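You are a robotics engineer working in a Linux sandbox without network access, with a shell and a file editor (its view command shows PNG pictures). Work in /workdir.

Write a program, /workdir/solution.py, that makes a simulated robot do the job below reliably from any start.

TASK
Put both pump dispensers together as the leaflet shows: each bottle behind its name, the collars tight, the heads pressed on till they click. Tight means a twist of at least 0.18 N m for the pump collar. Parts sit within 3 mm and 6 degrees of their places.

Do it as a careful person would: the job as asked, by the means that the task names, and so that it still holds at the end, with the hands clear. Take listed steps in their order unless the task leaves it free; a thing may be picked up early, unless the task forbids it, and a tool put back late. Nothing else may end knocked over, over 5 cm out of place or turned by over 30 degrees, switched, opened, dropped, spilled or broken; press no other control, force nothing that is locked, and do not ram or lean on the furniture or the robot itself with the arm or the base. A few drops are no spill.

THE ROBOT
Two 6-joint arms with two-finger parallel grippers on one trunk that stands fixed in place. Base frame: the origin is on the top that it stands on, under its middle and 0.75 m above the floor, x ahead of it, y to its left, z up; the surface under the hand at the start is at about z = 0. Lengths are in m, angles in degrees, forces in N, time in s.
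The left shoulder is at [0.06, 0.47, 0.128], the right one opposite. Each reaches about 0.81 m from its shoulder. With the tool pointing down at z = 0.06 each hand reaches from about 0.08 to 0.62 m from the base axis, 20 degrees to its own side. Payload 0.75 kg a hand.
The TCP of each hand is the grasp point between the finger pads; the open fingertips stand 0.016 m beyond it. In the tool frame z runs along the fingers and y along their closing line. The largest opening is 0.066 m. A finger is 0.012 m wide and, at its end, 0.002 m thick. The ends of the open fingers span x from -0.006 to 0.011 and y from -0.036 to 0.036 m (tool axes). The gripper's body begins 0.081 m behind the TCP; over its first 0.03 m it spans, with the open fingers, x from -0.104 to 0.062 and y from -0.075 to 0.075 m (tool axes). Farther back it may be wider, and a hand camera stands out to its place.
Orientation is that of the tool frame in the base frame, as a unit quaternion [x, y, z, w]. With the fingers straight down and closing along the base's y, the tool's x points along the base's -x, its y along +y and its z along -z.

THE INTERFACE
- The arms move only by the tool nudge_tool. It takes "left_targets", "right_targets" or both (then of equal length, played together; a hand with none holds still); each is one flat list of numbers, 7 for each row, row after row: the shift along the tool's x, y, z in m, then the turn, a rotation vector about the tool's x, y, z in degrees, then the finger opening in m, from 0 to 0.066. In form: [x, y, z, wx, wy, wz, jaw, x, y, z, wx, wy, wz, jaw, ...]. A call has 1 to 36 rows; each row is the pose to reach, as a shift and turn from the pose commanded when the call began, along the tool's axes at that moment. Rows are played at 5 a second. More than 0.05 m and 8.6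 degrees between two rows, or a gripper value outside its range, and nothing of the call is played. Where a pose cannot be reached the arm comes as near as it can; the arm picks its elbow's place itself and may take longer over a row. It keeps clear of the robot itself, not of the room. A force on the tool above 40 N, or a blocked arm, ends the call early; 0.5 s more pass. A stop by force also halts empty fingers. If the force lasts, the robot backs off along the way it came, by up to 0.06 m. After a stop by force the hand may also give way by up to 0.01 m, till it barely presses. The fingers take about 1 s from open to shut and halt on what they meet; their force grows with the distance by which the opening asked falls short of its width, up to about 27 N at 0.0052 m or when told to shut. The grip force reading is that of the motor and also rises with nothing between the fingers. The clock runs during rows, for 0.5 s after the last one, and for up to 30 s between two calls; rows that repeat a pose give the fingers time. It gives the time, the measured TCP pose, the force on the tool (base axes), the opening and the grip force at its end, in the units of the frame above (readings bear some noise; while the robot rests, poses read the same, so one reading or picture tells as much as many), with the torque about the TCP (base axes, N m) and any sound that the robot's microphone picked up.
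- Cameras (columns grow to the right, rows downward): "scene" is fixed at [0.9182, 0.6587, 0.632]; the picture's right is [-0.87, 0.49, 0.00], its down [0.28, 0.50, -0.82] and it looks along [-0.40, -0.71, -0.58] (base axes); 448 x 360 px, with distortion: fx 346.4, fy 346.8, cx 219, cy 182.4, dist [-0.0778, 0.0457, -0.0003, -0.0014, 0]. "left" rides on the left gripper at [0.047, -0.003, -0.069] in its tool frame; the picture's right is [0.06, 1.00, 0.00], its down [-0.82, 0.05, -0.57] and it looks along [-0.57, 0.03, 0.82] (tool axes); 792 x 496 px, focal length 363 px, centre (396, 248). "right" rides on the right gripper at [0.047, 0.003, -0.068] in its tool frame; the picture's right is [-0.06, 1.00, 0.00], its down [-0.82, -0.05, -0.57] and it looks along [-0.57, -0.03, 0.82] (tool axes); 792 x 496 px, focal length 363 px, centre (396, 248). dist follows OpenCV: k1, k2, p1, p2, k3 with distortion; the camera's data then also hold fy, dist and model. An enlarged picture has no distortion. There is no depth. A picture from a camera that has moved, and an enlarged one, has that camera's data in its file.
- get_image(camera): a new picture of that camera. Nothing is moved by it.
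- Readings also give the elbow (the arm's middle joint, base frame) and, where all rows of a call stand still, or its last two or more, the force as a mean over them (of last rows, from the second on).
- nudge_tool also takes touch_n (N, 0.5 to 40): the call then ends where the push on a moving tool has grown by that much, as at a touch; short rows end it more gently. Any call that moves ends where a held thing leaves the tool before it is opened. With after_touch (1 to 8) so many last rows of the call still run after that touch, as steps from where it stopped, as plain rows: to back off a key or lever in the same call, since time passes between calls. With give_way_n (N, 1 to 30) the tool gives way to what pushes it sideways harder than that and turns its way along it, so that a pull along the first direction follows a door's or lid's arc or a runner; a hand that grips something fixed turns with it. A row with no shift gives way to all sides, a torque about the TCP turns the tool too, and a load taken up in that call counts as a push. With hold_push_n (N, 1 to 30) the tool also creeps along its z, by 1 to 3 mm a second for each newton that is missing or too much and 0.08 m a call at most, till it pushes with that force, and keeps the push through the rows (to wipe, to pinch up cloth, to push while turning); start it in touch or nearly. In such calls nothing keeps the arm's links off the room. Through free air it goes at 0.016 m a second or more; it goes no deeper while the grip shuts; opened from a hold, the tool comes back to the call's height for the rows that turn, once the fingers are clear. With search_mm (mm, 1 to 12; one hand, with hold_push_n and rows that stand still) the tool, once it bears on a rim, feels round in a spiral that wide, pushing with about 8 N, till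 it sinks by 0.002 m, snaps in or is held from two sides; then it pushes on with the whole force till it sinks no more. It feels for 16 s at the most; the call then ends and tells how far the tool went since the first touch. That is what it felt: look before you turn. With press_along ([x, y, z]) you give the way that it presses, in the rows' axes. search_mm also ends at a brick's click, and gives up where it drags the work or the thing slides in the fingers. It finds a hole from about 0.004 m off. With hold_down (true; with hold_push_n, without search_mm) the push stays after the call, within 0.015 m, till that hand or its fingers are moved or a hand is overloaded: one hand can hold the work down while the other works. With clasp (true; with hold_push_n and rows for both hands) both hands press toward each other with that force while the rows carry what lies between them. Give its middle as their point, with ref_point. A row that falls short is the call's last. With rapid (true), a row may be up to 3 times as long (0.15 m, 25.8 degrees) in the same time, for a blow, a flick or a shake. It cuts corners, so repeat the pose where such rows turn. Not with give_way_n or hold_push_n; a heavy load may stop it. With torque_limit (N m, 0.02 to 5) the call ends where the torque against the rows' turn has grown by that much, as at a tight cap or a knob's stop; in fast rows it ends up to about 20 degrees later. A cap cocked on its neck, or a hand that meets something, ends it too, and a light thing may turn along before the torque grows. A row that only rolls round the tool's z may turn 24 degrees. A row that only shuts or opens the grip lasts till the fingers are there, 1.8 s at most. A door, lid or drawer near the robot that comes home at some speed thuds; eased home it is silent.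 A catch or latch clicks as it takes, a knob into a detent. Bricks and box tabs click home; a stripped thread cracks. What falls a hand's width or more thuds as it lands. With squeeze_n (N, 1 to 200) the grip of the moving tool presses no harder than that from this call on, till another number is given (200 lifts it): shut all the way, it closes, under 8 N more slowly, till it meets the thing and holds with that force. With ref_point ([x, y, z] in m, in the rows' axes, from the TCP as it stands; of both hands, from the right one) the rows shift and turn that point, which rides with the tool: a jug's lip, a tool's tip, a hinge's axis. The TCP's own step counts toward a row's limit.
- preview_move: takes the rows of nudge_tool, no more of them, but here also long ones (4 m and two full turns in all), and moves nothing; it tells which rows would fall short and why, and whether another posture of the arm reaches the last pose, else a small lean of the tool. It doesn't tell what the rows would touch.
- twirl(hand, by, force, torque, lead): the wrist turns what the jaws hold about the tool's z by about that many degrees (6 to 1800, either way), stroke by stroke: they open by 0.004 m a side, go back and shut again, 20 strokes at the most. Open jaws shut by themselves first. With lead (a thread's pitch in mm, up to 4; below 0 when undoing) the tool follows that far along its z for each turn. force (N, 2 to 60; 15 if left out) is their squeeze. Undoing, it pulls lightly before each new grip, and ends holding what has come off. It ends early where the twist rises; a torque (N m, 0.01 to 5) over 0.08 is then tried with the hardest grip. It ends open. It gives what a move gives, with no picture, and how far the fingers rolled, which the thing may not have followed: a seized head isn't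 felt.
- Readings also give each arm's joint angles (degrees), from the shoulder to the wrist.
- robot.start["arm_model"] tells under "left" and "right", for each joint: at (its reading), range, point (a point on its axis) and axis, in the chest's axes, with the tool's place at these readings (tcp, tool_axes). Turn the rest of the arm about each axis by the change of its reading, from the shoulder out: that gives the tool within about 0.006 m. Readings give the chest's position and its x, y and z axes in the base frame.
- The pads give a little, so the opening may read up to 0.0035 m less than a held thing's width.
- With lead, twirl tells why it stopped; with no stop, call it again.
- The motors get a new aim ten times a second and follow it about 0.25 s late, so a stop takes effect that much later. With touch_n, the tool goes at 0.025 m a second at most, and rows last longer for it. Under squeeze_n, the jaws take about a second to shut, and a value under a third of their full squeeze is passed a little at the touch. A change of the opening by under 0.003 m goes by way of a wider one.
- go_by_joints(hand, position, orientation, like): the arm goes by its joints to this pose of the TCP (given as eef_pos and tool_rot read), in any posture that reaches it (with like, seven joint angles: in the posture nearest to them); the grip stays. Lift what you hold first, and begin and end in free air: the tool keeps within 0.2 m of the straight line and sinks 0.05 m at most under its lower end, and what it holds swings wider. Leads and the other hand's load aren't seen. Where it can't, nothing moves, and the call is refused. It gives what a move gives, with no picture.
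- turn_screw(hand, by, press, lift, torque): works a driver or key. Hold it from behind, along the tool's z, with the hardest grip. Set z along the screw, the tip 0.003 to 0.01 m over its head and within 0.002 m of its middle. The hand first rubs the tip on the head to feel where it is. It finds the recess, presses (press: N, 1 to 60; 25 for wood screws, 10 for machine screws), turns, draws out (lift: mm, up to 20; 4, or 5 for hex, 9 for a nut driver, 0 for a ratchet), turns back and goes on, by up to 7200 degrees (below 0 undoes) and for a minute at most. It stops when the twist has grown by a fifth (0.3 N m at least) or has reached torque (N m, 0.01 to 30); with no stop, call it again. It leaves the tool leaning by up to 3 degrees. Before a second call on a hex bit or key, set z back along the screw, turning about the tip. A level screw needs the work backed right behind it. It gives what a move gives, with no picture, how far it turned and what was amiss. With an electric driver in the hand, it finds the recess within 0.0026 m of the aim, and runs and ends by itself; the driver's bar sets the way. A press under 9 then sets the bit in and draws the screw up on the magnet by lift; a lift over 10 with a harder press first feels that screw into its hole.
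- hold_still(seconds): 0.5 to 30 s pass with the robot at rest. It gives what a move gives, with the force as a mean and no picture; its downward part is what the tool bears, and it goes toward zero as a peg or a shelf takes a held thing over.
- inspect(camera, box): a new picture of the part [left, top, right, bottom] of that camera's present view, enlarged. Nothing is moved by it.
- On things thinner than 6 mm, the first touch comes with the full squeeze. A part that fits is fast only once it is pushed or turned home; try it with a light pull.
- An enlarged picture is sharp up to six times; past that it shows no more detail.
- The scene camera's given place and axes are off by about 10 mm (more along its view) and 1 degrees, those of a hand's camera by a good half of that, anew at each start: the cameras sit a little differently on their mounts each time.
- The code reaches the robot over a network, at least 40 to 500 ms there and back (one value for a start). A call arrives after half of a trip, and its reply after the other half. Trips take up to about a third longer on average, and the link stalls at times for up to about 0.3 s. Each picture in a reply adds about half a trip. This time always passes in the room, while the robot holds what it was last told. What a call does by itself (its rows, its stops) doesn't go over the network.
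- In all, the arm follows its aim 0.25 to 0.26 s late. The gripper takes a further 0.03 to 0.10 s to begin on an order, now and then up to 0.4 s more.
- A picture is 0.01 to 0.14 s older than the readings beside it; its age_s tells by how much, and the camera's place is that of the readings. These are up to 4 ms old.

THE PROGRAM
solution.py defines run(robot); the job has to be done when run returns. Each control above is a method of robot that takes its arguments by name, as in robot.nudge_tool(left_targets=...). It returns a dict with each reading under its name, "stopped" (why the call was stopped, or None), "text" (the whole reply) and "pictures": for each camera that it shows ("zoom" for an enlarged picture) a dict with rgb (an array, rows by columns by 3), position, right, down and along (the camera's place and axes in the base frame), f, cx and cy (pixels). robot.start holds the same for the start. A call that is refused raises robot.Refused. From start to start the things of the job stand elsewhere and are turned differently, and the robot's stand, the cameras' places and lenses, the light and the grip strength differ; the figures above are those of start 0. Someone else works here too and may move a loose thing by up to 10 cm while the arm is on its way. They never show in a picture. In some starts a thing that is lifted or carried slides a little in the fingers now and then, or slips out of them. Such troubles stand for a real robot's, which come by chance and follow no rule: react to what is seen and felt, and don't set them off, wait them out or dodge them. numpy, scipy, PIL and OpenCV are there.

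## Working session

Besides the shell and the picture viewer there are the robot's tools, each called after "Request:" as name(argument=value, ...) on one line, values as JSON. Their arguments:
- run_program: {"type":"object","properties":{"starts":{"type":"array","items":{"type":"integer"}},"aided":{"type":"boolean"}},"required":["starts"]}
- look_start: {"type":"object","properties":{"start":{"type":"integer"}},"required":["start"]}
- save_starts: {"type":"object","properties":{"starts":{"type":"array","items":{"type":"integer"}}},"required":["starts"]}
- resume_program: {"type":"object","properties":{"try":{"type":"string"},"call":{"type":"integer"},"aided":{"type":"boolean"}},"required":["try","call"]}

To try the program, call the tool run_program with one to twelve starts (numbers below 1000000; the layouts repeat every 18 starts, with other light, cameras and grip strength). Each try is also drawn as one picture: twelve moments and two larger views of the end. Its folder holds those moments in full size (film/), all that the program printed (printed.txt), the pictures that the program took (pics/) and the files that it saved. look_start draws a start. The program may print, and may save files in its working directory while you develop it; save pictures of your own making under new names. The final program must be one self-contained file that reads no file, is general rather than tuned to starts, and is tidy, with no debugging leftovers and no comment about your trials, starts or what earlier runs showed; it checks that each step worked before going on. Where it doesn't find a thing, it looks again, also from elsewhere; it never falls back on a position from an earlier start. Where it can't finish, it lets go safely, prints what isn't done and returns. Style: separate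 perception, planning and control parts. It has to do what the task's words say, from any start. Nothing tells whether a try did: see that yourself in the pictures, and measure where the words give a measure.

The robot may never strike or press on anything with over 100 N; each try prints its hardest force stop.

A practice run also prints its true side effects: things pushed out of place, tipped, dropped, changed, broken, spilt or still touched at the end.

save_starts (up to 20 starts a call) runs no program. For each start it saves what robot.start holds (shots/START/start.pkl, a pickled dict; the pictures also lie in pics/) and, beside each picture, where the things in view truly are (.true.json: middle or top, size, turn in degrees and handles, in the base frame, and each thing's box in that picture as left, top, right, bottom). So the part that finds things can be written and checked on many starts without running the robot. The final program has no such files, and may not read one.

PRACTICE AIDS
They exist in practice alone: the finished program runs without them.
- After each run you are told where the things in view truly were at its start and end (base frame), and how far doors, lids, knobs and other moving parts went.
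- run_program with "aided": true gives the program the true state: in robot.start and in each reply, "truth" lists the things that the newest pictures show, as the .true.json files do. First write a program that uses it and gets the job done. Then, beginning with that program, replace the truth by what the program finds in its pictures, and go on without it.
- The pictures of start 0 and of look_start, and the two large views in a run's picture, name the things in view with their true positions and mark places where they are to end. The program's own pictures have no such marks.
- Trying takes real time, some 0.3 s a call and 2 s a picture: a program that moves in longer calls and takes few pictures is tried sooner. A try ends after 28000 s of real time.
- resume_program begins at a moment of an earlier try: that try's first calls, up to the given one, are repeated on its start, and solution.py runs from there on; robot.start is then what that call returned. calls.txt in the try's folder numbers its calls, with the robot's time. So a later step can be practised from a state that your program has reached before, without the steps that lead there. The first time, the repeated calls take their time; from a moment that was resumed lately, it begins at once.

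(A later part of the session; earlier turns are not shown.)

```bash
cd /workdir; d=$(ls -d runs/* | tail -1); ls $d/pics | head; cut -c1-700 $d/printed.txt | head -3;  tail -n +21 $d/printed.txt | sed -e 's/  */ /g' -e 's/tq.*q / q /' | cut -c1-220
```

```text
000_left.json
000_left.png
000_right.json
000_right.png
000_scene.json
000_scene.png
[{'name': 'dispenser holder', 'centre': [0.506, -0.009, 0.019], 'size': [0.18, 0.085, 0.038], 'yaw': 76.0, 'tilt': 0, 'foot_top_z': [0.0, 0.038]}, {'name': 'soap bottle', 'centre': [0.436, -0.311, 0.06], 'size': [0.05, 0.05, 0.104], 'yaw': 88.0, 'tilt': 0, 'foot_top_z': [0.008, 0.112]}, {'name': 'neck seal', 'centre': [0.431, -0.21, 0.013], 'size': [0.032, 0.032, 0.01], 'yaw': -92.0, 'tilt': 0, 'foot_top_z': [0.008, 0.018]}, {'name': 'pump barrel', 'centre': [0.521, -0.314, 0.062], 'size': [0.032, 0.03, 0.107], 'yaw': -92.0, 'tilt': 0, 'foot_top_z': [0.008, 0.115]}, {'name': 'valve ball', 'centre': [0.501, -0.213, 0.027], 'size': [0.012, 0.012, 0.012], 'yaw': -92.0, 'tilt': 0, 'foot_top_z': 
start right t 0.0 p [ 0.332  -0.1164  0.2432] err [0. 0. 0.] rot [0. 0. 0.] f [ 0.2 -1.1 -0.6] tq [ 0.02 -0.02 -0.01] gap 0.066 0.1 q [ 52.5  19.1  61.2   0.  100.8  52. ]
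   >> ["left joints allow a turn about the tool's z of: [200.0, -140.0]"]
right_joint angles: [52.5, 19.0, 0.0, 61.2, 0.0, 100.6, 52.0]
right_elbow: [0.1539, -0.3478, 0.392]
left joints allow a turn about the tool's z of: [200.0, -140.0]
chest position: [0.0002, -0.0, 0.128]
chest axes: [[1.0, 0.0, 0.0], [0.0, 1.0, 0.0], [0.0, 0.0, 1.0]]
joints right t 3.8 p [ 0.4679 -0.0595 0.1538] err [-2.1 0.5 -6.2] rot [-0.63 0.91 -0.03] f [0.9 1.7 2.8]  q [45.2 26. 72.2 0. 52.9 0.4]
1.7988371849060059
 >> ["right joints allow a turn about the tool's z of: [170.0, -170.0]"]
null right t 4.7 p [ 0.468 -0.0595 0.1536] err [-2. 0.5 -6.4] rot [-0.56 0.82 -0.14] f [0.6 0.7 2.7]  q [45.2 26. 72.2 0. 52.8 0.3]
 >> ["right joints allow a turn about the tool's z of: [170.0, -170.0]"]
null5 right t 6.7 p [ 0.4679 -0.0596 0.153 ] err [-2.1 0.4 -7. ] rot [-0.61 0.92 -0.13] f [-0.6 0. 2.4]  q [45.2 26.1 72.3 0. 52.8 0.3]
 >> ["right joints allow a turn about the tool's z of: [170.0, -170.0]"]
ax0 1 1.60 right t 7.7 p [ 0.4682 -0.0598 0.1517] err [-2.8 0.2 -8.3] rot [-0.68 1.02 -0.01] f [-4.1 -2.9 0.1]  q [45.1 26.2 72.3 0.1 52.8 0.1]
 >> ["right joints allow a turn about the tool's z of: [170.0, -170.0]"]
ax0 1 1.00 right t 8.7 p [ 0.4686 -0.0604 0.1492] err [ -3.4 -0.4 -10.8] rot [-0.88 1.2 -0.06] f [-4.6 -3.5 0.1]  q [45. 26.4 72.3 0.1 52.8 0. ]
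 >> ["right joints allow a turn about the tool's z of: [170.0, -170.0]"]
ax0 1 0.89 right t 9.6 p [ 0.4694 -0.0607 0.149 ] err [ -3.6 -0.7 -11. ] rot [-0.88 1.2 -0.06] f [-4.5 -3.8 0.5]  q [44.9 26.4 72.3 0.2 52.8 -0.1]
 >> ["right joints allow a turn about the tool's z of: [170.0, -170.0]"]
ax0 1 0.93 right t 10.5 p [ 0.4703 -0.0613 0.148 ] err [ -3.7 -1.3 -12. ] rot [-1.05 1.25 0.02] f [-7.4 -6.1 -1.8]  q [44.8 26.7 72.1 0.2 52.9 -0.2]
 >> ["right joints allow a turn about the tool's z of: [170.0, -170.0]"]
ax0 1 0.88 right t 11.5 p [ 0.471 -0.0605 0.1475] err [ -4. -0.5 -12.5] rot [-1.05 1.25 0.02] f [-7.6 -7. -2.4]  q [44.8 26.9 71.8 0.2 53. -0.2]
 >> ["right joints allow a turn about the tool's z of: [170.0, -170.0]"]
ax0 1 1.12 right t 12.4 p [ 0.4719 -0.0608 0.1473] err [ -4.1 -0.8 -12.7] rot [-1.09 1.36 0.04] f [-7.8 -6.7 -0.9]  q [44.7 27. 71.6 0.3 53.1 -0.4]
 >> ["right joints allow a turn about the tool's z of: [170.0, -170.0]"]
ax0 1 1.51 right t 13.3 p [ 0.4724 -0.0604 0.1476] err [ -4.6 -0.4 -12.4] rot [-1.09 1.36 0.04] f [-6.8 -6.4 -1.7]  q [44.7 27.1 71.4 0.3 53.2 -0.4]
 >> ["right joints allow a turn about the tool's z of: [170.0, -170.0]"]
ax0 1 1.08 right t 14.3 p [ 0.4738 -0.0604 0.147 ] err [ -4.2 -0.4 -13. ] rot [-1.09 1.36 0.04] f [-7.8 -5.9 -2.2]  q [44.6 27.4 71. 0.4 53.3 -0.5]
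 >> ["right joints allow a turn about the tool's z of: [170.0, -170.0]"]
ax0 1 1.03 right t 15.3 p [ 0.4742 -0.0606 0.1466] err [ -4.8 -0.6 -13.4] rot [-1.09 1.36 0.04] f [-7.6 -5.6 -1.6]  q [44.6 27.5 71. 0.4 53.3 -0.6]
 >> ["right joints allow a turn about the tool's z of: [170.0, -170.0]"]
ax0 1 1.05 right t 16.2 p [ 0.4756 -0.0601 0.147 ] err [ -4.4 -0.1 -13. ] rot [-1.09 1.36 0.04] f [-7.7 -7.3 -2.5]  q [44.5 27.7 70.6 0.5 53.5 -0.7]
 >> ["right joints allow a turn about the tool's z of: [170.0, -170.0]"]
ax0 -1 1.07 right t 17.2 p [ 0.4759 -0.0602 0.1467] err [ -3.1 -0.2 -13.3] rot [-1.09 1.36 0.04] f [-4.7 -3.7 -1. ]  q [44.4 27.7 70.5 0.5 53.5 -0.8]
 >> ["right joints allow a turn about the tool's z of: [170.0, -170.0]"]
ax0 -1 1.02 right t 18.1 p [ 0.476 -0.0602 0.1467] err [ -2. -0.2 -13.3] rot [-1.09 1.36 0.04] f [-1.1 -0.8 -0.5]  q [44.4 27.7 70.5 0.5 53.5 -0.8]
 >> ["right joints allow a turn about the tool's z of: [170.0, -170.0]"]
ax0 -1 1.68 right t 19.1 p [ 0.476 -0.0602 0.1466] err [ -1. -0.2 -13.4] rot [-1.09 1.36 0.04] f [3.4 3.4 2.1]  q [44.4 27.7 70.5 0.5 53.5 -0.8]
 >> ["right joints allow a turn about the tool's z of: [170.0, -170.0]"]
ax0 -1 1.09 right t 20.0 p [ 0.4755 -0.0606 0.1455] err [ -0.5 -0.6 -14.5] rot [-1.09 1.36 0.04] f [3.3 2.9 1.9]  q [44.4 27.7 70.7 0.5 53.4 -0.8]
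 >> ["right joints allow a turn about the tool's z of: [170.0, -170.0]"]
ax0 -1 0.96 right t 20.9 p [ 0.4753 -0.0608 0.145 ] err [ 0.3 -0.8 -15. ] rot [-1.23 1.42 0.02] f [3.7 4.2 1. ]  q [44.4 27.7 70.8 0.5 53.4 -0.8]
 >> ["right joints allow a turn about the tool's z of: [170.0, -170.0]"]
ax0 -1 1.04 right t 21.9 p [ 0.4748 -0.0618 0.1425] err [ 0.8 -1.8 -17.5] rot [-1.43 1.61 -0.03] f [6.9 5. 1.2]  q [44.4 27.7 71.3 0.5 53.2 -0.8]
 >> ["right joints allow a turn about the tool's z of: [170.0, -170.0]"]
ax0 -1 1.02 right t 22.9 p [ 0.4736 -0.0616 0.1413] err [ 0.6 -1.6 -18.7] rot [-1.51 1.57 -0.16] f [7.2 6.4 1. ]  q [44.5 27.7 71.5 0.3 53.1 -0.5]
 >> ["right joints allow a turn about the tool's z of: [170.0, -170.0]"]
ax0 -1 0.93 right t 23.8 p [ 0.4727 -0.062 0.1401] err [ 0.7 -2. -19.9] rot [-1.6 1.81 -0.18] f [7. 6.6 0.6]  q [44.6 27.7 71.7 0.3 53. -0.4]
 >> ["right joints allow a turn about the tool's z of: [170.0, -170.0]"]
ax0 -1 1.52 right t 24.8 p [ 0.4721 -0.0617 0.1385] err [ 1.1 -1.7 -21.5] rot [-1.75 1.87 -0.19] f [9. 7.9 1.2]  q [44.7 27.7 72. 0.2 52.8 -0.3]
 >> ["right joints allow a turn about the tool's z of: [170.0, -170.0]"]
ax0 -1 0.91 right t 25.7 p [ 0.4714 -0.062 0.1382] err [ 1.4 -2. -21.8] rot [-1.75 1.87 -0.19] f [9.2 7.6 0. ]  q [44.7 27.6 72.2 0.2 52.8 -0.2]
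 >> ["right joints allow a turn about the tool's z of: [170.0, -170.0]"]
ax1 1 0.91 right t 26.6 p [ 0.4712 -0.0619 0.1383] err [ 1.2 -2.9 -21.7] rot [-1.75 1.87 -0.19] f [7.9 6.6 0.8]  q [44.8 27.6 72.2 0.2 52.8 -0.2]
 >> ["right joints allow a turn about the tool's z of: [170.0, -170.0]"]
ax1 1 0.91 right t 27.6 p [ 0.4703 -0.0612 0.1384] err [ 0.3 -3.2 -21.6] rot [-1.75 1.87 -0.19] f [ 1.9 1.6 -1.9]  q [44.9 27.6 72.2 0.1 52.8 0. ]
 >> ["right joints allow a turn about the tool's z of: [170.0, -170.0]"]
ax1 1 0.93 right t 28.5 p [ 0.4702 -0.0613 0.1385] err [ 0.2 -4.3 -21.5] rot [-1.75 1.87 -0.19] f [-1.2 -2.2 -3.1]  q [44.9 27.5 72.2 0.1 52.9 0. ]
 >> ["right joints allow a turn about the tool's z of: [170.0, -170.0]"]
ax1 1 0.89 right t 29.5 p [ 0.4697 -0.0605 0.1389] err [ -0.3 -4.5 -21.1] rot [-1.78 1.85 -0.09] f [-1.8 -2.5 -3.3]  q [45. 27.5 72.1 0. 52.9 0.1]
 >> ["right joints allow a turn about the tool's z of: [170.0, -170.0]"]
ax1 1 1.32 right t 30.4 p [ 0.4699 -0.0593 0.1408] err [ -0.1 -4.3 -19.2] rot [-1.56 1.7 -0.19] f [-3.6 -3.7 -3. ]  q [45.1 27.5 71.9 0. 52.9 0.3]
 >> ["right joints allow a turn about the tool's z of: [170.0, -170.0]"]
ax1 1 0.85 right t 31.4 p [ 0.4702 -0.0585 0.1428] err [ 0.2 -4.5 -17.2] rot [-1.35 1.55 -0.29] f [-4.1 -4.6 -3.1]  q [45.1 27.5 71.5 -0.1 53.1 0.3]
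 >> ["right joints allow a turn about the tool's z of: [170.0, -170.0]"]
ax1 1 0.94 right t 32.3 p [ 0.4698 -0.058 0.143 ] err [ -0.2 -5. -17. ] rot [-1.35 1.55 -0.29] f [-2.6 -3.7 -1.9]  q [45.2 27.5 71.5 -0.1 53.1 0.4]
 >> ["right joints allow a turn about the tool's z of: [170.0, -170.0]"]
ax1 1 0.85 right t 33.2 p [ 0.4695 -0.0565 0.1448] err [ -0.5 -4.5 -15.2] rot [-1.32 1.41 -0.15] f [-4.9 -6.1 -2.1]  q [45.3 27.5 71.2 -0.2 53.3 0.6]
 >> ["right joints allow a turn about the tool's z of: [170.0, -170.0]"]
ax1 1 0.89 right t 34.2 p [ 0.4694 -0.056 0.1463] err [ -0.6 -5. -13.7] rot [-1.18 1.35 -0.14] f [-5.7 -7.3 -1.7]  q [45.4 27.5 70.9 -0.2 53.4 0.7]
 >> ["right joints allow a turn about the tool's z of: [170.0, -170.0]"]
ax1 1 0.91 right t 35.1 p [ 0.4696 -0.0551 0.1477] err [ -0.4 -5.1 -12.3] rot [-1.13 1.25 -0.15] f [-6.5 -7.4 -2.1]  q [45.4 27.5 70.7 -0.3 53.5 0.7]
 >> ["right joints allow a turn about the tool's z of: [170.0, -170.0]"]
ax1 -1 1.45 right t 36.1 p [ 0.4697 -0.055 0.1477] err [ -0.3 -4. -12.3] rot [-1.13 1.25 -0.15] f [-6.3 -7.7 -1.3]  q [45.4 27.6 70.7 -0.3 53.5 0.7]
 >> ["right joints allow a turn about the tool's z of: [170.0, -170.0]"]
ax1 -1 0.89 right t 37.0 p [ 0.4698 -0.0548 0.1478] err [ -0.2 -2.8 -12.2] rot [-1.12 1.22 -0.11] f [1.6 0.9 1.8]  q [45.4 27.6 70.7 -0.3 53.4 0.7]
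 >> ["right joints allow a turn about the tool's z of: [170.0, -170.0]"]
ax1 -1 0.84 right t 37.9 p [ 0.4698 -0.0548 0.1477] err [ -0.2 -1.8 -12.3] rot [-1.12 1.22 -0.11] f [1.2 0.8 2. ]  q [45.5 27.6 70.7 -0.3 53.4 0.7]
 >> ["right joints allow a turn about the tool's z of: [170.0, -170.0]"]
ax1 -1 0.78 right t 38.9 p [ 0.4696 -0.055 0.1464] err [ -0.4 -1. -13.6] rot [-1.13 1.25 -0.15] f [3.7 3.9 2.9]  q [45.5 27.6 70.9 -0.3 53.3 0.7]
 >> ["right joints allow a turn about the tool's z of: [170.0, -170.0]"]
ax1 -1 0.81 right t 39.8 p [ 0.4695 -0.0552 0.1459] err [ -0.5 -0.2 -14.1] rot [-1.13 1.25 -0.15] f [4.1 5. 1.5]  q [45.5 27.6 71. -0.3 53.3 0.7]
 >> ["right joints allow a turn about the tool's z of: [170.0, -170.0]"]
ax1 -1 0.93 right t 40.8 p [ 0.4685 -0.0558 0.144 ] err [ -1.5 0.2 -16. ] rot [-1.22 1.45 -0.13] f [4.2 5.7 1.6]  q [45.4 27.6 71.3 -0.2 53.1 0.7]
 >> ["right joints allow a turn about the tool's z of: [170.0, -170.0]"]
ax1 -1 1.47 right t 41.7 p [ 0.468 -0.0563 0.1418] err [ -2. 0.7 -18.2] rot [-1.48 1.71 -0.02] f [6.4 7.5 1. ]  q [45.4 27.6 71.6 -0.1 53. 0.6]
 >> ["right joints allow a turn about the tool's z of: [170.0, -170.0]"]
ax1 -1 0.92 right t 42.6 p [ 0.468 -0.0564 0.1418] err [ -2. 1.6 -18.2] rot [-1.48 1.71 -0.02] f [5.4 6.1 1.5]  q [45.4 27.5 71.6 -0.1 53. 0.6]
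 >> ["right joints allow a turn about the tool's z of: [170.0, -170.0]"]
ax1 -1 0.96 right t 43.6 p [ 0.4681 -0.0579 0.1399] err [ -1.9 1.1 -20.1] rot [-1.6 1.81 -0.18] f [7. 7.5 0.9]  q [45.3 27.5 72. -0.1 52.8 0.4]
 >> ["right joints allow a turn about the tool's z of: [170.0, -170.0]"]
ax1 -1 0.89 right t 44.5 p [ 0.468 -0.0594 0.1382] err [ -2. 0.6 -21.8] rot [-1.72 2. -0.05] f [8.2 8.9 0.5]  q [45.2 27.5 72.3 0. 52.8 0.2]
 >> ["right joints allow a turn about the tool's z of: [170.0, -170.0]"]
ax2 1 0.99 right t 45.5 p [ 0.468 -0.0595 0.1383] err [ -2. 0.5 -22.7] rot [-1.72 2. -0.05] f [ 7.3 8.5 -0.1]  q [45.2 27.5 72.3 0. 52.8 0.2]
 >> ["right joints allow a turn about the tool's z of: [170.0, -170.0]"]
ax2 1 0.95 right t 46.4 p [ 0.468 -0.0598 0.1384] err [ -2. 0.2 -23.6] rot [-1.72 2. -0.05] f [ 4.7 5.2 -0.6]  q [45.1 27.5 72.3 0. 52.9 0.2]
 >> ["right joints allow a turn about the tool's z of: [170.0, -170.0]"]
ax2 1 1.49 right t 47.4 p [ 0.468 -0.0602 0.1385] err [ -2. -0.2 -24.5] rot [-1.89 2.05 0.03] f [ 2.8 4. -2. ]  q [45.1 27.4 72.3 0. 53.1 0.2]
 >> ["right joints allow a turn about the tool's z of: [170.0, -170.0]"]
ax2 1 0.92 right t 48.4 p [ 0.4676 -0.0607 0.1385] err [ -2.4 -0.7 -25.5] rot [-2.06 2.25 -0.12] f [ 1.9 1.8 -3.2]  q [45.1 27.4 72.3 0. 53.3 0.2]
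 >> ["right joints allow a turn about the tool's z of: [170.0, -170.0]"]
ax2 1 0.88 right t 49.3 p [ 0.4672 -0.0612 0.139 ] err [ -2.8 -1.2 -26. ] rot [-2.06 2.25 -0.12] f [ 3.3 2.8 -3.5]  q [45.1 27.3 72.3 0. 53.4 0.2]
 >> ["right joints allow a turn about the tool's z of: [170.0, -170.0]"]
ax2 1 0.84 right t 50.3 p [ 0.4671 -0.0611 0.1397] err [ -2.9 -1.1 -26.3] rot [-2.06 2.25 -0.12] f [ 2.7 2.7 -2.9]  q [45.1 27.3 72.3 0. 53.5 0.2]
 >> ["right joints allow a turn about the tool's z of: [170.0, -170.0]"]
ax2 1 0.94 right t 51.2 p [ 0.4667 -0.0614 0.1407] err [ -3.3 -1.4 -26.3] rot [-2.1 2.35 -0.1 ] f [-0.1 -0.6 -4.3]  q [45.1 27.2 72.1 0. 53.9 0.2]
 >> ["right joints allow a turn about the tool's z of: [170.0, -170.0]"]
ax2 1 0.90 right t 52.1 p [ 0.4668 -0.0614 0.1412] err [ -3.2 -1.4 -26.8] rot [-2.1 2.35 -0.1 ] f [ 0.1 0.9 -4.1]  q [45.1 27.2 72. 0.1 53.9 0.2]
 >> ["right joints allow a turn about the tool's z of: [170.0, -170.0]"]
ax2 1 1.39 right t 53.1 p [ 0.467 -0.0616 0.1428] err [ -3. -1.6 -26.2] rot [-2.1 2.35 -0.1 ] f [ 0. 0.6 -3.9]  q [45.1 27.2 71.8 0. 54.2 0.2]
 >> ["right joints allow a turn about the tool's z of: [170.0, -170.0]"]
ax2 1 0.97 right t 54.0 p [ 0.467 -0.0612 0.1434] err [ -3. -1.2 -26.6] rot [-2.1 2.35 -0.1 ] f [ 0. 0.6 -3.6]  q [45.1 27.2 71.7 0.1 54.2 0.2]
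 >> ["right joints allow a turn about the tool's z of: [170.0, -170.0]"]
ax2 -1 0.91 right t 54.9 p [ 0.4671 -0.0611 0.1438] err [ -2.9 -1.1 -25.2] rot [-2.06 2.25 -0.12] f [ 0.2 0.7 -3.4]  q [45.1 27.2 71.7 0.1 54.2 0.2]
 >> ["right joints allow a turn about the tool's z of: [170.0, -170.0]"]
ax2 -1 0.95 right t 55.9 p [ 0.4673 -0.0613 0.1441] err [ -2.7 -1.3 -23.9] rot [-2.06 2.25 -0.12] f [ 4.1 4.7 -1. ]  q [45.1 27.1 71.6 0.1 54.2 0.2]
 >> ["right joints allow a turn about the tool's z of: [170.0, -170.0]"]
ax2 -1 0.96 right t 56.8 p [ 0.4675 -0.0611 0.1445] err [ -2.5 -1.1 -22.5] rot [-1.86 2.06 -0.07] f [ 4.1 5.2 -0.4]  q [45.1 27.1 71.6 0.1 54.1 0.2]
 >> ["right joints allow a turn about the tool's z of: [170.0, -170.0]"]
ax2 -1 0.96 right t 57.8 p [ 0.4681 -0.0607 0.145 ] err [ -1.9 -0.7 -21. ] rot [-1.72 2. -0.05] f [ 6.5 5.5 -1. ]  q [45.1 27.1 71.7 0.1 53.9 0.2]
 >> ["right joints allow a turn about the tool's z of: [170.0, -170.0]"]
ax2 -1 1.61 right t 58.8 p [ 0.4682 -0.0606 0.1452] err [ -1.8 -0.6 -19.8] rot [-1.72 2. -0.05] f [4.3 3.6 0. ]  q [45.1 27.1 71.7 0.1 53.9 0.2]
 >> ["right joints allow a turn about the tool's z of: [170.0, -170.0]"]
ax2 -1 0.96 right t 59.8 p [ 0.4685 -0.0604 0.1455] err [ -1.5 -0.4 -18.5] rot [-1.6 1.81 -0.18] f [3.7 3.7 0.2]  q [45.1 27.1 71.7 0.1 53.8 0.1]
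 >> ["right joints allow a turn about the tool's z of: [170.0, -170.0]"]
ax2 -1 1.00 right t 60.7 p [ 0.469 -0.0599 0.1457] err [ -1. 0.1 -17.3] rot [-1.45 1.72 -0.12] f [6.2 5.6 0.4]  q [45.1 27. 71.7 0.1 53.4 0.1]
 >> ["right joints allow a turn about the tool's z of: [170.0, -170.0]"]
ax2 -1 0.88 right t 61.6 p [ 0.4687 -0.0602 0.1446] err [ -1.3 -0.2 -17.4] rot [-1.45 1.72 -0.12] f [5.8 6.1 1.6]  q [45.1 27. 72. 0.1 53.2 0.1]
 >> ["right joints allow a turn about the tool's z of: [170.0, -170.0]"]
ax2 -1 0.95 right t 62.6 p [ 0.4684 -0.0605 0.1432] err [ -1.6 -0.5 -17.8] rot [-1.45 1.72 -0.12] f [5.8 5.7 1.3]  q [45.1 27. 72.3 0.1 53. 0.1]
 >> ["right joints allow a turn about the tool's z of: [170.0, -170.0]"]
ax2 -1 0.90 right t 63.5 p [ 0.4684 -0.0605 0.1432] err [ -1.6 -0.5 -16.8] rot [-1.45 1.72 -0.12] f [3.8 3.8 0.6]  q [45.1 27. 72.3 0.1 52.9 0.1]
```

```bash
cd /workdir; python3 - <<'E'
import pickle,numpy as np
np.set_printoptions(precision=4,suppress=True)
for s in range(0,18,3):
    d=pickle.load(open(f'shots/{s}/start.pkl','rb'))
    for h in ('left','right'):
        m=d['arm_model'][h]; P=np.array(m['point']); A=np.array(m['axis']); at=np.radians(m['at'])
        from scipy.spatial.transform import Rotation as R
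        # undo to zero
        pts=np.vstack([P,m['tcp']]); T=np.array(m['tool_axes']); A=A.copy()
        for i in (0,1,3,4,5,6):
            r=R.from_rotvec(-at[i]*A[i]/np.linalg.norm(A[i])).as_matrix()
            pts[i+1:]=(pts[i+1:]-pts[i])@r.T+pts[i]; A[i+1:]=A[i+1:]@r.T; T=T@r.T
        if s==0: print(h,pts,A,T)
        Rt=R.from_quat(d[h+'_tool_rot']).as_matrix(); c=d['pictures'][h]
        print(s,h,pts[-1],'cam',Rt.T@(c['position']-d[h+'_eef_pos']),Rt.T@c['right'],Rt.T@c['along'], c['cx'],c['cy'],c.get('dist'))
E
cat > dev/base.py <<'E'
import time, pickle
import numpy as np, cv2
from scipy.spatial.transform import Rotation as Rot
np.set_printoptions(precision=4, suppress=True, linewidth=200)
SH={'left':np.array([0.06,0.47,0.128]),'right':np.array([0.06,-0.47,0.128])}
_f=open('log.txt','w')
def log(*a): print(*a,file=_f,flush=True)
def tool_R(head, tilt):
    return (Rot.from_euler('z',head,degrees=True)*Rot.from_euler('y',180-tilt,degrees=True)).as_matrix()
def radial(hand,p):
    d=np.array(p)[:2]-SH[hand][:2]; return np.degrees(np.arctan2(d[1],d[0]))
def rv(R): return Rot.from_matrix(R).as_rotvec(degrees=True)
class Rec:
    def __init__(s,robot):
        s.robot=robot; s.start=robot.start; s.Refused=robot.Refused; s.f=open('rec.pkl','wb'); s.n=0; s.tag=''
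        s.put('start',{},robot.start)
    def put(s,name,kw,r):
        r2={k:v for k,v in r.items() if k!='pictures'}
        r2['pictures']={k:{a:b for a,b in v.items() if a!='rgb'} for k,v in r.get('pictures',{}).items()} if name in('start','get_image','inspect') else {}
        pickle.dump((s.n,s.tag,name,kw,r2),s.f); s.f.flush(); s.n+=1
    def __getattr__(s,name):
        def f(**kw):
            r=getattr(s.robot,name)(**kw); s.put(name,kw,r); return r
        return f
class Arm:
    def __init__(s,robot,hand):
        s.r=robot; s.h=hand; s.take(robot.start); s.cp=s.p.copy(); s.cR=s.R.copy(); s.jaw=s.gap
    def take(s,r):
        s.last=r
        s.p=np.array(r[s.h+'_eef_pos']); s.R=Rot.from_quat(r[s.h+'_tool_rot']).as_matrix(); s.gap=r[s.h+'_finger_gap']
        s.f=np.array(r[s.h+'_ft_force']); s.q=np.array(r[s.h+'_joint angles']); s.tq=np.array(r[s.h+'_wrist_torque'])
        if 'commanded pose is now' in r['text']: s.cp=s.p.copy(); s.cR=s.R.copy()
    def extra(s):
        return [l for l in s.last['text'].split('\n') if not l.startswith(('left_','right_','chest','clock','stops so far')) and 'joints allow' not in l]
    def joints(s,p,R):
        r=s.r.go_by_joints(hand=s.h,position=list(map(float,p)),orientation=list(map(float,Rot.from_matrix(R).as_quat())))
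        s.cp=np.array(p,float); s.cR=R.copy(); s.take(r); return r
    def move(s,p=None,R=None,jaw=None,step=0.03,turn=6,hold=0,**kw):
        p=s.cp if p is None else np.array(p,float); R=s.cR if R is None else R
        if jaw is not None: s.jaw=jaw
        d=s.cR.T@(p-s.cp); w=rv(s.cR.T@R)
        n=int(min(36-hold,max(1,np.ceil(np.linalg.norm(d)/step),np.ceil(np.linalg.norm(w)/turn))))
        rows=[]
        for i in list(range(1,n+1))+[n]*hold: rows+=list(d*i/n)+list(w*i/n)+[s.jaw]
        r=s.r.nudge_tool(**{s.h+'_targets':[float(x) for x in rows]},**kw)
        s.cp=p.copy(); s.cR=R.copy(); s.take(r)
        if s.extra(): log('   >>',s.extra())
        return r
    def say(s,tag=''):
        log(tag,s.h,'t',s.last['clock'],'p',s.p,'err',np.round((s.p-s.cp)*1000,1),'rot',np.round(rv(s.R@s.cR.T),2),'f',s.f,'gap',s.gap,s.last[s.h+'_gripper_force'],'q',s.q[[0,1,3,4,5,6]])
def things(r,name): return [t for t in r.get('truth',[]) if name in t['name']]
E
cat > dev/e2.py <<'E'
def run(robot):
    robot=Rec(robot)
    T=robot.start
    hol=things(T,'holder')[0]
    for h,bn,sg in (('right','soap',1),('left','hand rub',-1)):
        a=Arm(robot,h)
        bo=things(T,bn)[0]; c=np.array(bo['centre'])
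        a.move([0.42,a.cp[1],0.26],step=0.04)
        p=np.array([0.5,c[1]+sg*0.05,0.24]); a.joints(p,tool_R(0,0+5))
        robot.tag=h+' over'
        t=time.time(); robot.get_image(camera=h); log('pic',time.time()-t)
        globals()[h]=a
    for h,bn,sg in (('right','soap',1),('left','hand rub',-1)):
        a=globals()[h]
        bo=things(T,bn)[0]; c=np.array(bo['centre']); yaw=np.radians(bo['yaw']-90)
        u=np.array([np.cos(yaw),np.sin(yaw),0]); v=np.array([-u[1],u[0],0])*sg; c[2]=0
        for name,du,dv,z,tilt in (('seal',-0.01,0.1,0.12,10),('seal',-0.01,0.1,0.06,30),('ball',0.06,0.1,0.06,30),('spring',0.135,0.1,0.07,30),('collar',0.217,0.1,0.08,30),('head',0.229,0.03,0.14,30),('barrel',0.085,0,0.17,30),('bottle',0,0,0.16,20)):
            p=c+u*du+v*dv+[0,0,z+0.01]
            a.move(p,tool_R(radial(h,p) if name!='seal' and name!='ball' else np.degrees(yaw)-sg*10,tilt),hold=1); a.say(name)
            robot.tag=h+' '+name
            robot.get_image(camera=h)
        a.move(a.cp+[0,0,0.05])
        robot.tag=h+' jaw'
        a.move(jaw=0.03,hold=1); robot.get_image(camera=h)
        a.move(jaw=0.0,hold=1); robot.get_image(camera=h)
        t=time.time(); robot.inspect(camera=h,box=[297,140,495,264]); log('zoom',time.time()-t)
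        back=a.cp.copy(),a.cR.copy()
        for p,tilt in (([0.45,-sg*0.08,0.2],20),([0.47,-sg*0.04,0.13],35)):
            a.move(p,tool_R(radial(h,p),tilt),jaw=0.066,hold=1); a.say('holder')
            robot.tag=h+' holder'; robot.get_image(camera=h)
        sc=T['pictures']['scene']; d=a.p+[0,0,0.05]-sc['position']; x=sc['cx']+sc['f']*(d@sc['right'])/(d@sc['along']); y=sc['cy']+sc['f']*(d@sc['down'])/(d@sc['along'])
        robot.inspect(camera='scene',box=[int(x-60),int(y-48),int(x+60),int(y+48)])
        a.move(a.cp+[0,0,0.08],step=0.04); a.move(*back,step=0.04)
E
cat dev/base.py dev/e2.py > solution.py
```

```text
left [[ 0.06    0.47   -0.048 ]
 [ 0.06    0.47   -0.    ]
 [ 0.06    0.47   -0.    ]
 [ 0.1196  0.47    0.3001]
 [ 0.1196  0.47    0.5001]
 [ 0.1196  0.47    0.6001]
 [ 0.1196  0.47    0.7048]
 [ 0.1196  0.47    0.7998]] [[ 0.      0.     -1.    ]
 [-0.0001  1.      0.    ]
 [ 0.      0.      0.    ]
 [-0.0001  1.      0.    ]
 [-0.      0.0001 -1.    ]
 [-0.      1.0001  0.0001]
 [-0.0001 -0.     -1.    ]] [[ 1.     -0.0008  0.0007]
 [ 0.0008  1.      0.    ]
 [-0.0007  0.      1.    ]]
0 left [0.1196 0.47   0.7998] cam [ 0.0468 -0.0021 -0.0689] [0.0593 0.9983 0.0006] [-0.5741  0.0337  0.8181] 396.0 248.0 None
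right [[ 0.06   -0.47   -0.048 ]
 [ 0.06   -0.47    0.    ]
 [ 0.06   -0.47    0.    ]
 [ 0.1195 -0.47    0.3   ]
 [ 0.1195 -0.47    0.5001]
 [ 0.1195 -0.47    0.6   ]
 [ 0.1195 -0.47    0.7048]
 [ 0.1193 -0.47    0.7998]] [[ 0.      0.      1.    ]
 [-0.      1.      0.    ]
 [ 0.      0.      0.    ]
 [-0.      1.      0.    ]
 [-0.     -0.      1.    ]
 [ 0.0001  1.      0.0001]
 [-0.0001  0.      1.    ]] [[ 1.      0.0007  0.0009]
 [-0.0007  1.      0.    ]
 [-0.0009 -0.      1.    ]]
0 right [ 0.1193 -0.47    0.7998] cam [ 0.0469  0.0025 -0.0686] [-0.0608  0.9981 -0.0013] [-0.5728 -0.0339  0.819 ] 396.0 248.0 None
3 left [0.1194 0.47   0.7998] cam [ 0.0477 -0.0029 -0.0688] [0.0594 0.9982 0.0004] [-0.5751  0.034   0.8174] 396.0 248.0 None
3 right [ 0.1195 -0.47    0.7997] cam [ 0.0469  0.003  -0.0685] [-0.0604  0.9982  0.001 ] [-0.5747 -0.0356  0.8176] 396.0 248.0 None
6 left [0.1194 0.47   0.7998] cam [ 0.0472 -0.0034 -0.0689] [0.0595 0.9982 0.0015] [-0.5746  0.033   0.8178] 396.0 248.0 None
6 right [ 0.1194 -0.47    0.7998] cam [ 0.0468  0.003  -0.0685] [-0.0599  0.9982 -0.0002] [-0.5743 -0.0343  0.818 ] 396.0 248.0 None
9 left [0.1196 0.47   0.7998] cam [ 0.0465 -0.0029 -0.069 ] [0.0599 0.9982 0.0006] [-0.5753  0.0341  0.8172] 396.0 248.0 None
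9 right [ 0.1194 -0.4701  0.7998] cam [ 0.0473  0.0029 -0.0684] [-0.0614  0.9981 -0.0009] [-0.5753 -0.0347  0.8173] 396.0 248.0 None
12 left [0.1196 0.47   0.7997] cam [ 0.0474 -0.0024 -0.069 ] [ 0.0589  0.9982 -0.0011] [-0.5748  0.0347  0.8176] 396.0 248.0 None
12 right [ 0.1195 -0.4701  0.7997] cam [ 0.0467  0.0024 -0.0685] [-0.0603  0.9982 -0.0026] [-0.5726 -0.0324  0.8192] 396.0 248.0 None
15 left [0.1195 0.4701 0.7998] cam [ 0.0466 -0.0024 -0.0695] [0.06   0.9983 0.0002] [-0.5745  0.0344  0.8178] 396.0 248.0 None
15 right [ 0.1195 -0.47    0.7998] cam [ 0.0474  0.0026 -0.0686] [-0.0623  0.9982 -0.0006] [-0.5754 -0.0354  0.8172] 396.0 248.0 None
```

Request:
run_program(starts=[10,1,14,5], aided=true)

```text
start 10: the program ran to its end; ended at 69 s after 64 calls; force stops 0; side effects: none; picture: runs/004_start10/film.png
truly, at the start (base frame, m): dispenser holder middle [0.506, -0.009, 0.019], turned 76.0 degrees; soap bottle middle [0.436, -0.311, 0.06], turned 88.0 degrees; neck seal middle [0.431, -0.21, 0.013], turned -92.0 degrees; pump barrel middle [0.521, -0.314, 0.062], turned -92.0 degrees; valve ball middle [0.501, -0.213, 0.027], turned -92.0 degrees; pump spring middle [0.576, -0.216, 0.021], turned -92.0 degrees; pump piston middle [0.591, -0.317, 0.03], turned -92.0 degrees; hand rub bottle middle [0.437, 0.296, 0.06], turned 98.0 degrees; neck seal middle [0.441, 0.195, 0.013], turned -82.0 degrees; pump barrel middle [0.522, 0.307, 0.062], turned -82.0 degrees; valve ball middle [0.511, 0.205, 0.027], turned -82.0 degrees; pump spring middle [0.585, 0.215, 0.021], turned -82.0 degrees; pump piston middle [0.591, 0.317, 0.03], turned -82.0 degrees; pump collar middle [0.657, -0.22, 0.022], turned -92.0 degrees; pump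 head middle [0.665, -0.32, 0.019], turned 88.0 degrees; pump collar middle [0.666, 0.226, 0.022], turned -82.0 degrees
truly, at the end (base frame, m): dispenser holder middle [0.506, -0.009, 0.019], turned 76.0 degrees; soap bottle middle [0.436, -0.311, 0.06], turned 88.0 degrees; neck seal middle [0.431, -0.21, 0.013], turned -92.0 degrees; pump barrel middle [0.521, -0.314, 0.062], turned -92.0 degrees; valve ball middle [0.501, -0.213, 0.027], turned -92.0 degrees; pump spring middle [0.576, -0.216, 0.021], turned -92.0 degrees; pump piston middle [0.591, -0.317, 0.03], turned -92.0 degrees; hand rub bottle middle [0.437, 0.296, 0.06], turned 98.0 degrees; neck seal middle [0.441, 0.195, 0.013], turned -82.0 degrees; pump barrel middle [0.522, 0.307, 0.062], turned -82.0 degrees; pump spring middle [0.585, 0.215, 0.021], turned -82.0 degrees; pump piston middle [0.591, 0.317, 0.03], turned -82.0 degrees; pump collar middle [0.657, -0.22, 0.022], turned -92.0 degrees; pump head middle [0.665, -0.32, 0.019], turned 88.0 degrees; pump collar middle [0.666, 0.226, 0.022], turned -82.0 degrees; pump head middle [0.664, 0.327, 0.019], turned 98.0 degrees

start 1: the program ran to its end; ended at 60 s after 64 calls; force stops 0; side effects: none; picture: runs/004_start1/film.png
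truly, at the start (base frame, m): dispenser holder middle [0.43, 0.028, 0.019], turned 115.0 degrees; soap bottle middle [0.435, -0.316, 0.06], turned 86.0 degrees; neck seal middle [0.432, -0.216, 0.013], turned -94.0 degrees; pump barrel middle [0.52, -0.322, 0.062], turned -94.0 degrees; pump spring middle [0.577, -0.226, 0.021], turned -94.0 degrees; pump piston middle [0.59, -0.327, 0.03], turned -94.0 degrees; hand rub bottle middle [0.447, 0.366, 0.06], turned 92.0 degrees; neck seal middle [0.44, 0.266, 0.013], turned -88.0 degrees; pump barrel middle [0.532, 0.369, 0.062], turned -88.0 degrees; pump piston middle [0.602, 0.371, 0.03], turned -88.0 degrees; pump collar middle [0.659, -0.232, 0.022], turned -94.0 degrees; pump head middle [0.663, -0.332, 0.019], turned 86.0 degrees; pump collar middle [0.667, 0.273, 0.022], turned -88.0 degrees; pump head middle [0.676, 0.373, 0.019], turned 92.0 degrees; dispenser leaflet middle [0.189, -0.069, 0.133], turned 83.0 degrees; checked towel middle [0.346, 0.5, 0.023], its own corners [[0.341, 0.494, 0.001], [0.275, 0.428, 0.006], [0.381, 0.494, 0.03], [0.477, 0.477, 0.001]], 20% lying open
truly, at the end (base frame, m): dispenser holder middle [0.43, 0.028, 0.019], turned 115.0 degrees; soap bottle middle [0.435, -0.316, 0.06], turned 86.0 degrees; neck seal middle [0.488, -0.258, 0.013], turned -95.0 degrees; pump barrel middle [0.52, -0.322, 0.062], turned -94.0 degrees; valve ball middle [0.502, -0.221, 0.027], turned -94.0 degrees; pump spring middle [0.577, -0.226, 0.021], turned -94.0 degrees; pump piston middle [0.59, -0.327, 0.03], turned -94.0 degrees; hand rub bottle middle [0.447, 0.366, 0.06], turned 92.0 degrees; neck seal middle [0.44, 0.266, 0.013], turned -88.0 degrees; pump barrel middle [0.532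, 0.369, 0.062], turned -88.0 degrees; valve ball middle [0.51, 0.268, 0.027], turned -88.0 degrees; pump spring middle [0.585, 0.27, 0.021], turned -88.0 degrees; pump piston middle [0.602, 0.371, 0.03], turned -88.0 degrees; pump collar middle [0.659, -0.232, 0.022], turned -94.0 degrees; pump head middle [0.663, -0.332, 0.019], turned 86.0 degrees; pump collar middle [0.667, 0.273, 0.022], turned -88.0 degrees

start 14: the program ran to its end; ended at 87 s after 64 calls; force stops 0; side effects: none; picture: runs/004_start14/film.png
truly, at the start (base frame, m): dispenser holder middle [0.619, -0.062, 0.019], turned 80.0 degrees; soap bottle middle [0.443, -0.334, 0.06], turned 87.0 degrees; neck seal middle [0.438, -0.234, 0.013], turned -93.0 degrees; pump barrel middle [0.528, -0.338, 0.062], turned -93.0 degrees; valve ball middle [0.508, -0.237, 0.027], turned -93.0 degrees; pump spring middle [0.583, -0.241, 0.021], turned -93.0 degrees; pump piston middle [0.598, -0.341, 0.03], turned -93.0 degrees; hand rub bottle middle [0.444, 0.357, 0.06], turned 80.0 degrees; neck seal middle [0.417, 0.261, 0.013], turned -100.0 degrees; pump barrel middle [0.527, 0.343, 0.062], turned -100.0 degrees; valve ball middle [0.486, 0.249, 0.027], turned -100.0 degrees; pump spring middle [0.56, 0.236, 0.021], turned -100.0 degrees; pump piston middle [0.596, 0.331, 0.03], turned -100.0 degrees; pump collar middle [0.665, -0.245, 0.022], turned -93.0 degrees; pump head middle [0.672, -0.345, 0.019], turned 87.0 degrees; pump collar middle [0.641, 0.222, 0.022], turned -100.0 degrees
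truly, at the end (base frame, m): dispenser holder middle [0.619, -0.062, 0.019], turned 80.0 degrees; soap bottle middle [0.443, -0.334, 0.06], turned 87.0 degrees; neck seal middle [0.438, -0.234, 0.013], turned -93.0 degrees; pump barrel middle [0.528, -0.338, 0.062], turned -93.0 degrees; valve ball middle [0.508, -0.237, 0.027], turned -93.0 degrees; pump spring middle [0.583, -0.241, 0.021], turned -93.0 degrees; pump piston middle [0.598, -0.341, 0.03], turned -93.0 degrees; hand rub bottle middle [0.444, 0.357, 0.06], turned 80.0 degrees; neck seal middle [0.417, 0.261, 0.013], turned -100.0 degrees; pump barrel middle [0.527, 0.343, 0.062], turned -100.0 degrees; pump spring middle [0.56, 0.236, 0.021], turned -100.0 degrees; pump piston middle [0.596, 0.331, 0.03], turned -100.0 degrees; pump collar middle [0.665, -0.245, 0.022], turned -93.0 degrees; pump head middle [0.672, -0.345, 0.019], turned 87.0 degrees; pump collar middle [0.641, 0.222, 0.022], turned -100.0 degrees; pump head middle [0.669, 0.319, 0.019], turned 80.0 degrees

start 5: the program crashed; ended at 0 s after 1 calls; force stops 0; side effects: none; picture: runs/004_start5/film.png
truly, at the start (base frame, m): dispenser holder middle [0.445, -0.021, 0.019], turned 128.0 degrees; soap bottle middle [0.446, -0.34, 0.06], turned 91.0 degrees; neck seal middle [0.433, -0.24, 0.013], turned -89.0 degrees; pump barrel middle [0.531, -0.338, 0.062], turned -89.0 degrees; valve ball middle [0.503, -0.238, 0.027], turned -89.0 degrees; pump spring middle [0.578, -0.237, 0.021], turned -89.0 degrees; pump piston middle [0.6, -0.336, 0.03], turned -89.0 degrees; hand rub bottle middle [0.432, 0.285, 0.06], turned 105.0 degrees; neck seal middle [0.449, 0.186, 0.013], turned -75.0 degrees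; pump barrel middle [0.514, 0.308, 0.062], turned -75.0 degrees; pump spring middle [0.589, 0.224, 0.021], turned -75.0 degrees; pump piston middle [0.582, 0.326, 0.03], turned -75.0 degrees; pump collar middle [0.66, -0.235, 0.022], turned -89.0 degrees; pump head middle [0.674, -0.334, 0.019], turned 91.0 degrees; pump collar middle [0.668, 0.246, 0.022], turned -75.0 degrees; pump head middle [0.653, 0.345, 0.019], turned 105.0 degrees
truly, at the end (base frame, m): dispenser holder middle [0.445, -0.021, 0.019], turned 128.0 degrees; soap bottle middle [0.446, -0.34, 0.06], turned 91.0 degrees; neck seal middle [0.433, -0.24, 0.013], turned -89.0 degrees; pump barrel middle [0.531, -0.338, 0.062], turned -89.0 degrees; valve ball middle [0.503, -0.238, 0.027], turned -89.0 degrees; pump spring middle [0.578, -0.237, 0.021], turned -89.0 degrees; pump piston middle [0.6, -0.336, 0.03], turned -89.0 degrees; hand rub bottle middle [0.432, 0.285, 0.06], turned 105.0 degrees; neck seal middle [0.449, 0.186, 0.013], turned -75.0 degrees; pump barrel middle [0.514, 0.308, 0.062], turned -75.0 degrees; pump spring middle [0.589, 0.224, 0.021], turned -75.0 degrees; pump piston middle [0.582, 0.326, 0.03], turned -75.0 degrees; pump collar middle [0.66, -0.235, 0.022], turned -89.0 degrees; pump head middle [0.674, -0.334, 0.019], turned 91.0 degrees; pump collar middle [0.668, 0.246, 0.022], turned -75.0 degrees; pump head middle [0.653, 0.345, 0.019], turned 105.0 degrees
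Traceback (most recent call last):
  File "solution.py", line 59, in run
    a.move([0.42,a.cp[1],0.26],step=0.04)
    ~~~~~~^^^^^^^^^^^^^^^^^^^^^^^^^^^^^^^
  File "solution.py", line 45, in move
    r=s.r.nudge_tool(**{s.h+'_targets':[float(x) for x in rows]},**kw)
  File "solution.py", line 23, in f
    r=getattr(s.robot,name)(**kw); s.put(name,kw,r); return r
Refused: 0.0661 is not a number from 0 to 0.066
```

```bash
cd /workdir; ls runs; d=$(ls -d runs/* | tail -1); ls $d; cut -c1-200 $d/log.txt | head -16
```

```text
002_start10
003_start10
004_start1
004_start10
004_start14
004_start5
film
film.png
log.txt
pics
printed.txt
rec.pkl
solution.py
```

```bash
cd /workdir; ls -la --time-style=full-iso runs/004*/log.txt runs/004*/film.png; cut -c1-200 runs/004_start10/log.txt | head -16; ls runs/004_start10/pics/*.png | xargs -n1 basename | tr '\n' ' '; cat > dev/util.py <<'E'
import pickle,glob,cv2,numpy as np,os
np.set_printoptions(precision=4,suppress=True,linewidth=200)
def load(d):
    out=[]
    with open(d+'/rec.pkl','rb') as f:
        while True:
            try: out.append(pickle.load(f))
            except Exception: break
    return out
def pics(d):
    out=[]; last=None
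    for n,tag,name,kw,r in load(d):
        if 'left_eef_pos' in r: last=r
        if name in('get_image','inspect'):
            (k,p),=r['pictures'].items(); p=dict(p); p['file']=f'{d}/pics/{n:03d}_{k}.png'; p['n']=n; p['tag']=tag; p['cam']=kw['camera']; p['read']=last; p['truth']=r.get('truth'); p['zoom']=name=='inspect'
            out.append(p)
    return out
def rgb(p): return cv2.imread(p['file'])[...,::-1].copy()
def sheet(ims,cols,out,w=None):
    ims=[i if i.ndim==3 else cv2.cvtColor(i,cv2.COLOR_GRAY2BGR) for i in ims]
    W=w or ims[0].shape[1]; H=int(ims[0].shape[0]*W/ims[0].shape[1])
    ims=[cv2.resize(i,(W,H),interpolation=cv2.INTER_AREA if i.shape[1]>W else cv2.INTER_CUBIC) for i in ims]
    while len(ims)%cols: ims.append(ims[0]*0)
    cv2.imwrite(out,np.vstack([np.hstack(ims[i:i+cols]) for i in range(0,len(ims),cols)]))
E
cd dev; python3 - <<'E'
from util import *
P=pics('../runs/004_start10')
L=[p for p in P if p['tag'].startswith('left')]
sheet([cv2.imread(p['file']) for p in L],3,'/tmp/a.png',660)
E
```

```text
-rw-r--r-- 1 agent agent 1175390 1970-01-01 00:00:00.000000000 +0000 runs/004_start1/film.png
-rw-r--r-- 1 agent agent    3437 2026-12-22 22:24:22.294629869 +0000 runs/004_start1/log.txt
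-rw-r--r-- 1 agent agent 1216007 1970-01-01 00:00:00.000000000 +0000 runs/004_start10/film.png
-rw-r--r-- 1 agent agent    3275 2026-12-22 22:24:28.758299030 +0000 runs/004_start10/log.txt
-rw-r--r-- 1 agent agent 1246927 1970-01-01 00:00:00.000000000 +0000 runs/004_start14/film.png
-rw-r--r-- 1 agent agent    3317 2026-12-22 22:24:47.806298175 +0000 runs/004_start14/log.txt
-rw-r--r-- 1 agent agent  887991 1970-01-01 00:00:00.000000000 +0000 runs/004_start5/film.png
-rw-r--r-- 1 agent agent       0 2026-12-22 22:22:41.750303836 +0000 runs/004_start5/log.txt
pic 1.490645170211792
pic 1.6626808643341064
seal right t 8.3 p [ 0.4286 -0.2123  0.1151] err [ -0.9  -1.6 -14.9] rot [-1.19  1.71 -0.1 ] f [6.9 4.5 0.1] gap 0.066 0.1 q [38.3 17.3 89.  -8.  69.5 52.7]
seal right t 10.3 p [ 0.428  -0.2123  0.0621] err [-1.5 -1.6 -7.9] rot [-0.49  1.03 -0.41] f [2.3 2.4 1.2] gap 0.066 0.0 q [ 45.7  16.1 106.9 -35.   47.   80. ]
ball right t 12.3 p [ 0.4949 -0.2163  0.0592] err [ -4.6  -3.1 -10.8] rot [-0.54  1.17 -0.18] f [-7.  -4.5  0.2] gap 0.066 0.0 q [ 39.   23.9  94.8 -31.6  47.3  69.9]
spring right t 15.0 p [ 0.5694 -0.2157  0.0686] err [ -5.    0.1 -11.4] rot [-0.7   1.28  0.18] f [-7.3 -3.1 -0.6] gap 0.066 0.1 q [26.5 29.1 83.9  0.  38.5  0. ]
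collar right t 16.9 p [ 0.6503 -0.2197  0.0761] err [ -6.1  -1.1 -13.9] rot [-0.45  1.67  0.29] f [-12.1  -3.9  -1. ] gap 0.066 0.1 q [22.9 43.9 55.8  0.3 52.  -0.3]
head right t 19.0 p [ 0.6627 -0.2883  0.1188] err [ -3.2   0.7 -31.2] rot [-0.85  3.46  0.19] f [ 0.2 -0.3 -4.7] gap 0.066 0.0 q [16.7 40.7 53.   0.1 59.8 -0.1]
barrel right t 21.4 p [ 0.5214 -0.3163  0.1632] err [  0.5  -2.3 -16.8] rot [-0.55  2.12 -0.16] f [8.2 2.  0.5] gap 0.066 0.0 q [18.4  8.5 96.2  0.1 47.5 -0.2]
bottle right t 23.4 p [ 0.4373 -0.3112  0.1608] err [ 1.3 -0.2 -9.2] rot [-0.68  1.44 -0.16] f [6.7 2.4 0.1] gap 0.066 0.1 q [ 22.9  -0.5 105.6  -0.2  56.6   0.1]
zoom 1.5216312408447266
holder right t 31.6 p [ 0.4471 -0.0831  0.1886] err [ -2.9  -3.1 -11.4] rot [-0.96  1.05 -0.18] f [-7.1 -6.8 -3.8] gap 0.066 0.1 q [45.  25.7 63.3 -0.1 72.5  0.2]
holder right t 33.5 p [ 0.47   -0.044   0.1239] err [ 0.  -4.  -6.1] rot [-0.76  0.96 -0.31] f [0.9 0.  2.6] gap 0.066 0.0 q [46.  27.2 77.8  0.4 41.2 -0.3]
seal left t 39.6 p [0.441  0.1949 0.1161] err [ -0.   -0.7 -13.9] rot [ 0.97  1.56 -0.11] f [ 8.2 -7.1  0.5] gap 0.066 0.1 q [39.3 21.5 82.3 -8.4 72.8 59.2]
seal left t 41.8 p [0.4402 0.1974 0.0652] err [-0.8  1.8 -4.8] rot [0.47 0.74 0.27] f [ 2.4 -1.5  2.4] gap 0.066 0.1 q [ 46.7  20.2  99.8 -34.4  52.6  84.2]
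ball left t 43.6 p [0.5041 0.2099 0.0605] err [-6.2  4.6 -9.5] rot [0.77 1.15 0.24] f [-7.1  5.2 -0.2] gap 0.066 0.1 q [ 39.8  27.2  89.1 -32.   52.8  74.9]
000_left.png 000_right.png 000_scene.png 003_right.png 007_left.png 009_right.png 011_right.png 014_right.png 016_right.png 018_right.png 021_right.png 023_right.png 025_right.png 029_right.png 031_right.png 032_zoom.png 035_right.png 037_right.png 038_zoom.png 043_left.png 045_left.png 048_left.png 050_left.png 052_left.png 055_left.png 057_left.png 060_left.png 063_left.png 065_left.png 067_zoom.png 069_left.png 071_left.png 073_zoom.png [ WARN:0@0.022] global loadsave.cpp:275 findDecoder imread_('../runs/004_start10/pics/006_left.png'): can't open/read file: check file path/integrity
[ WARN:0@0.023] global loadsave.cpp:275 findDecoder imread_('../runs/004_start10/pics/037_left.png'): can't open/read file: check file path/integrity
[ WARN:0@0.023] global loadsave.cpp:275 findDecoder imread_('../runs/004_start10/pics/039_left.png'): can't open/read file: check file path/integrity
[ WARN:0@0.023] global loadsave.cpp:275 findDecoder imread_('../runs/004_start10/pics/041_left.png'): can't open/read file: check file path/integrity
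[ WARN:0@0.063] global loadsave.cpp:275 findDecoder imread_('../runs/004_start10/pics/047_left.png'): can't open/read file: check file path/integrity
[ WARN:0@0.063] global loadsave.cpp:275 findDecoder imread_('../runs/004_start10/pics/049_left.png'): can't open/read file: check file path/integrity
[ WARN:0@0.063] global loadsave.cpp:275 findDecoder imread_('../runs/004_start10/pics/051_left.png'): can't open/read file: check file path/integrity
[ WARN:0@0.063] global loadsave.cpp:275 findDecoder imread_('../runs/004_start10/pics/054_left.png'): can't open/read file: check file path/integrity
[ WARN:0@0.063] global loadsave.cpp:275 findDecoder imread_('../runs/004_start10/pics/056_left.png'): can't open/read file: check file path/integrity
[ WARN:0@0.063] global loadsave.cpp:275 findDecoder imread_('../runs/004_start10/pics/057_zoom.png'): can't open/read file: check file path/integrity
[ WARN:0@0.063] global loadsave.cpp:275 findDecoder imread_('../runs/004_start10/pics/059_left.png'): can't open/read file: check file path/integrity
[ WARN:0@0.063] global loadsave.cpp:275 findDecoder imread_('../runs/004_start10/pics/061_left.png'): can't open/read file: check file path/integrity
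[ WARN:0@0.063] global loadsave.cpp:275 findDecoder imread_('../runs/004_start10/pics/062_zoom.png'): can't open/read file: check file path/integrity
Traceback (most recent call last):
  File "<stdin>", line 4, in <module>
  File "/workdir/dev/util.py", line 20, in sheet
    ims=[i if i.ndim==3 else cv2.cvtColor(i,cv2.COLOR_GRAY2BGR) for i in ims]
              ^^^^^^
AttributeError: 'NoneType' object has no attribute 'ndim'
```

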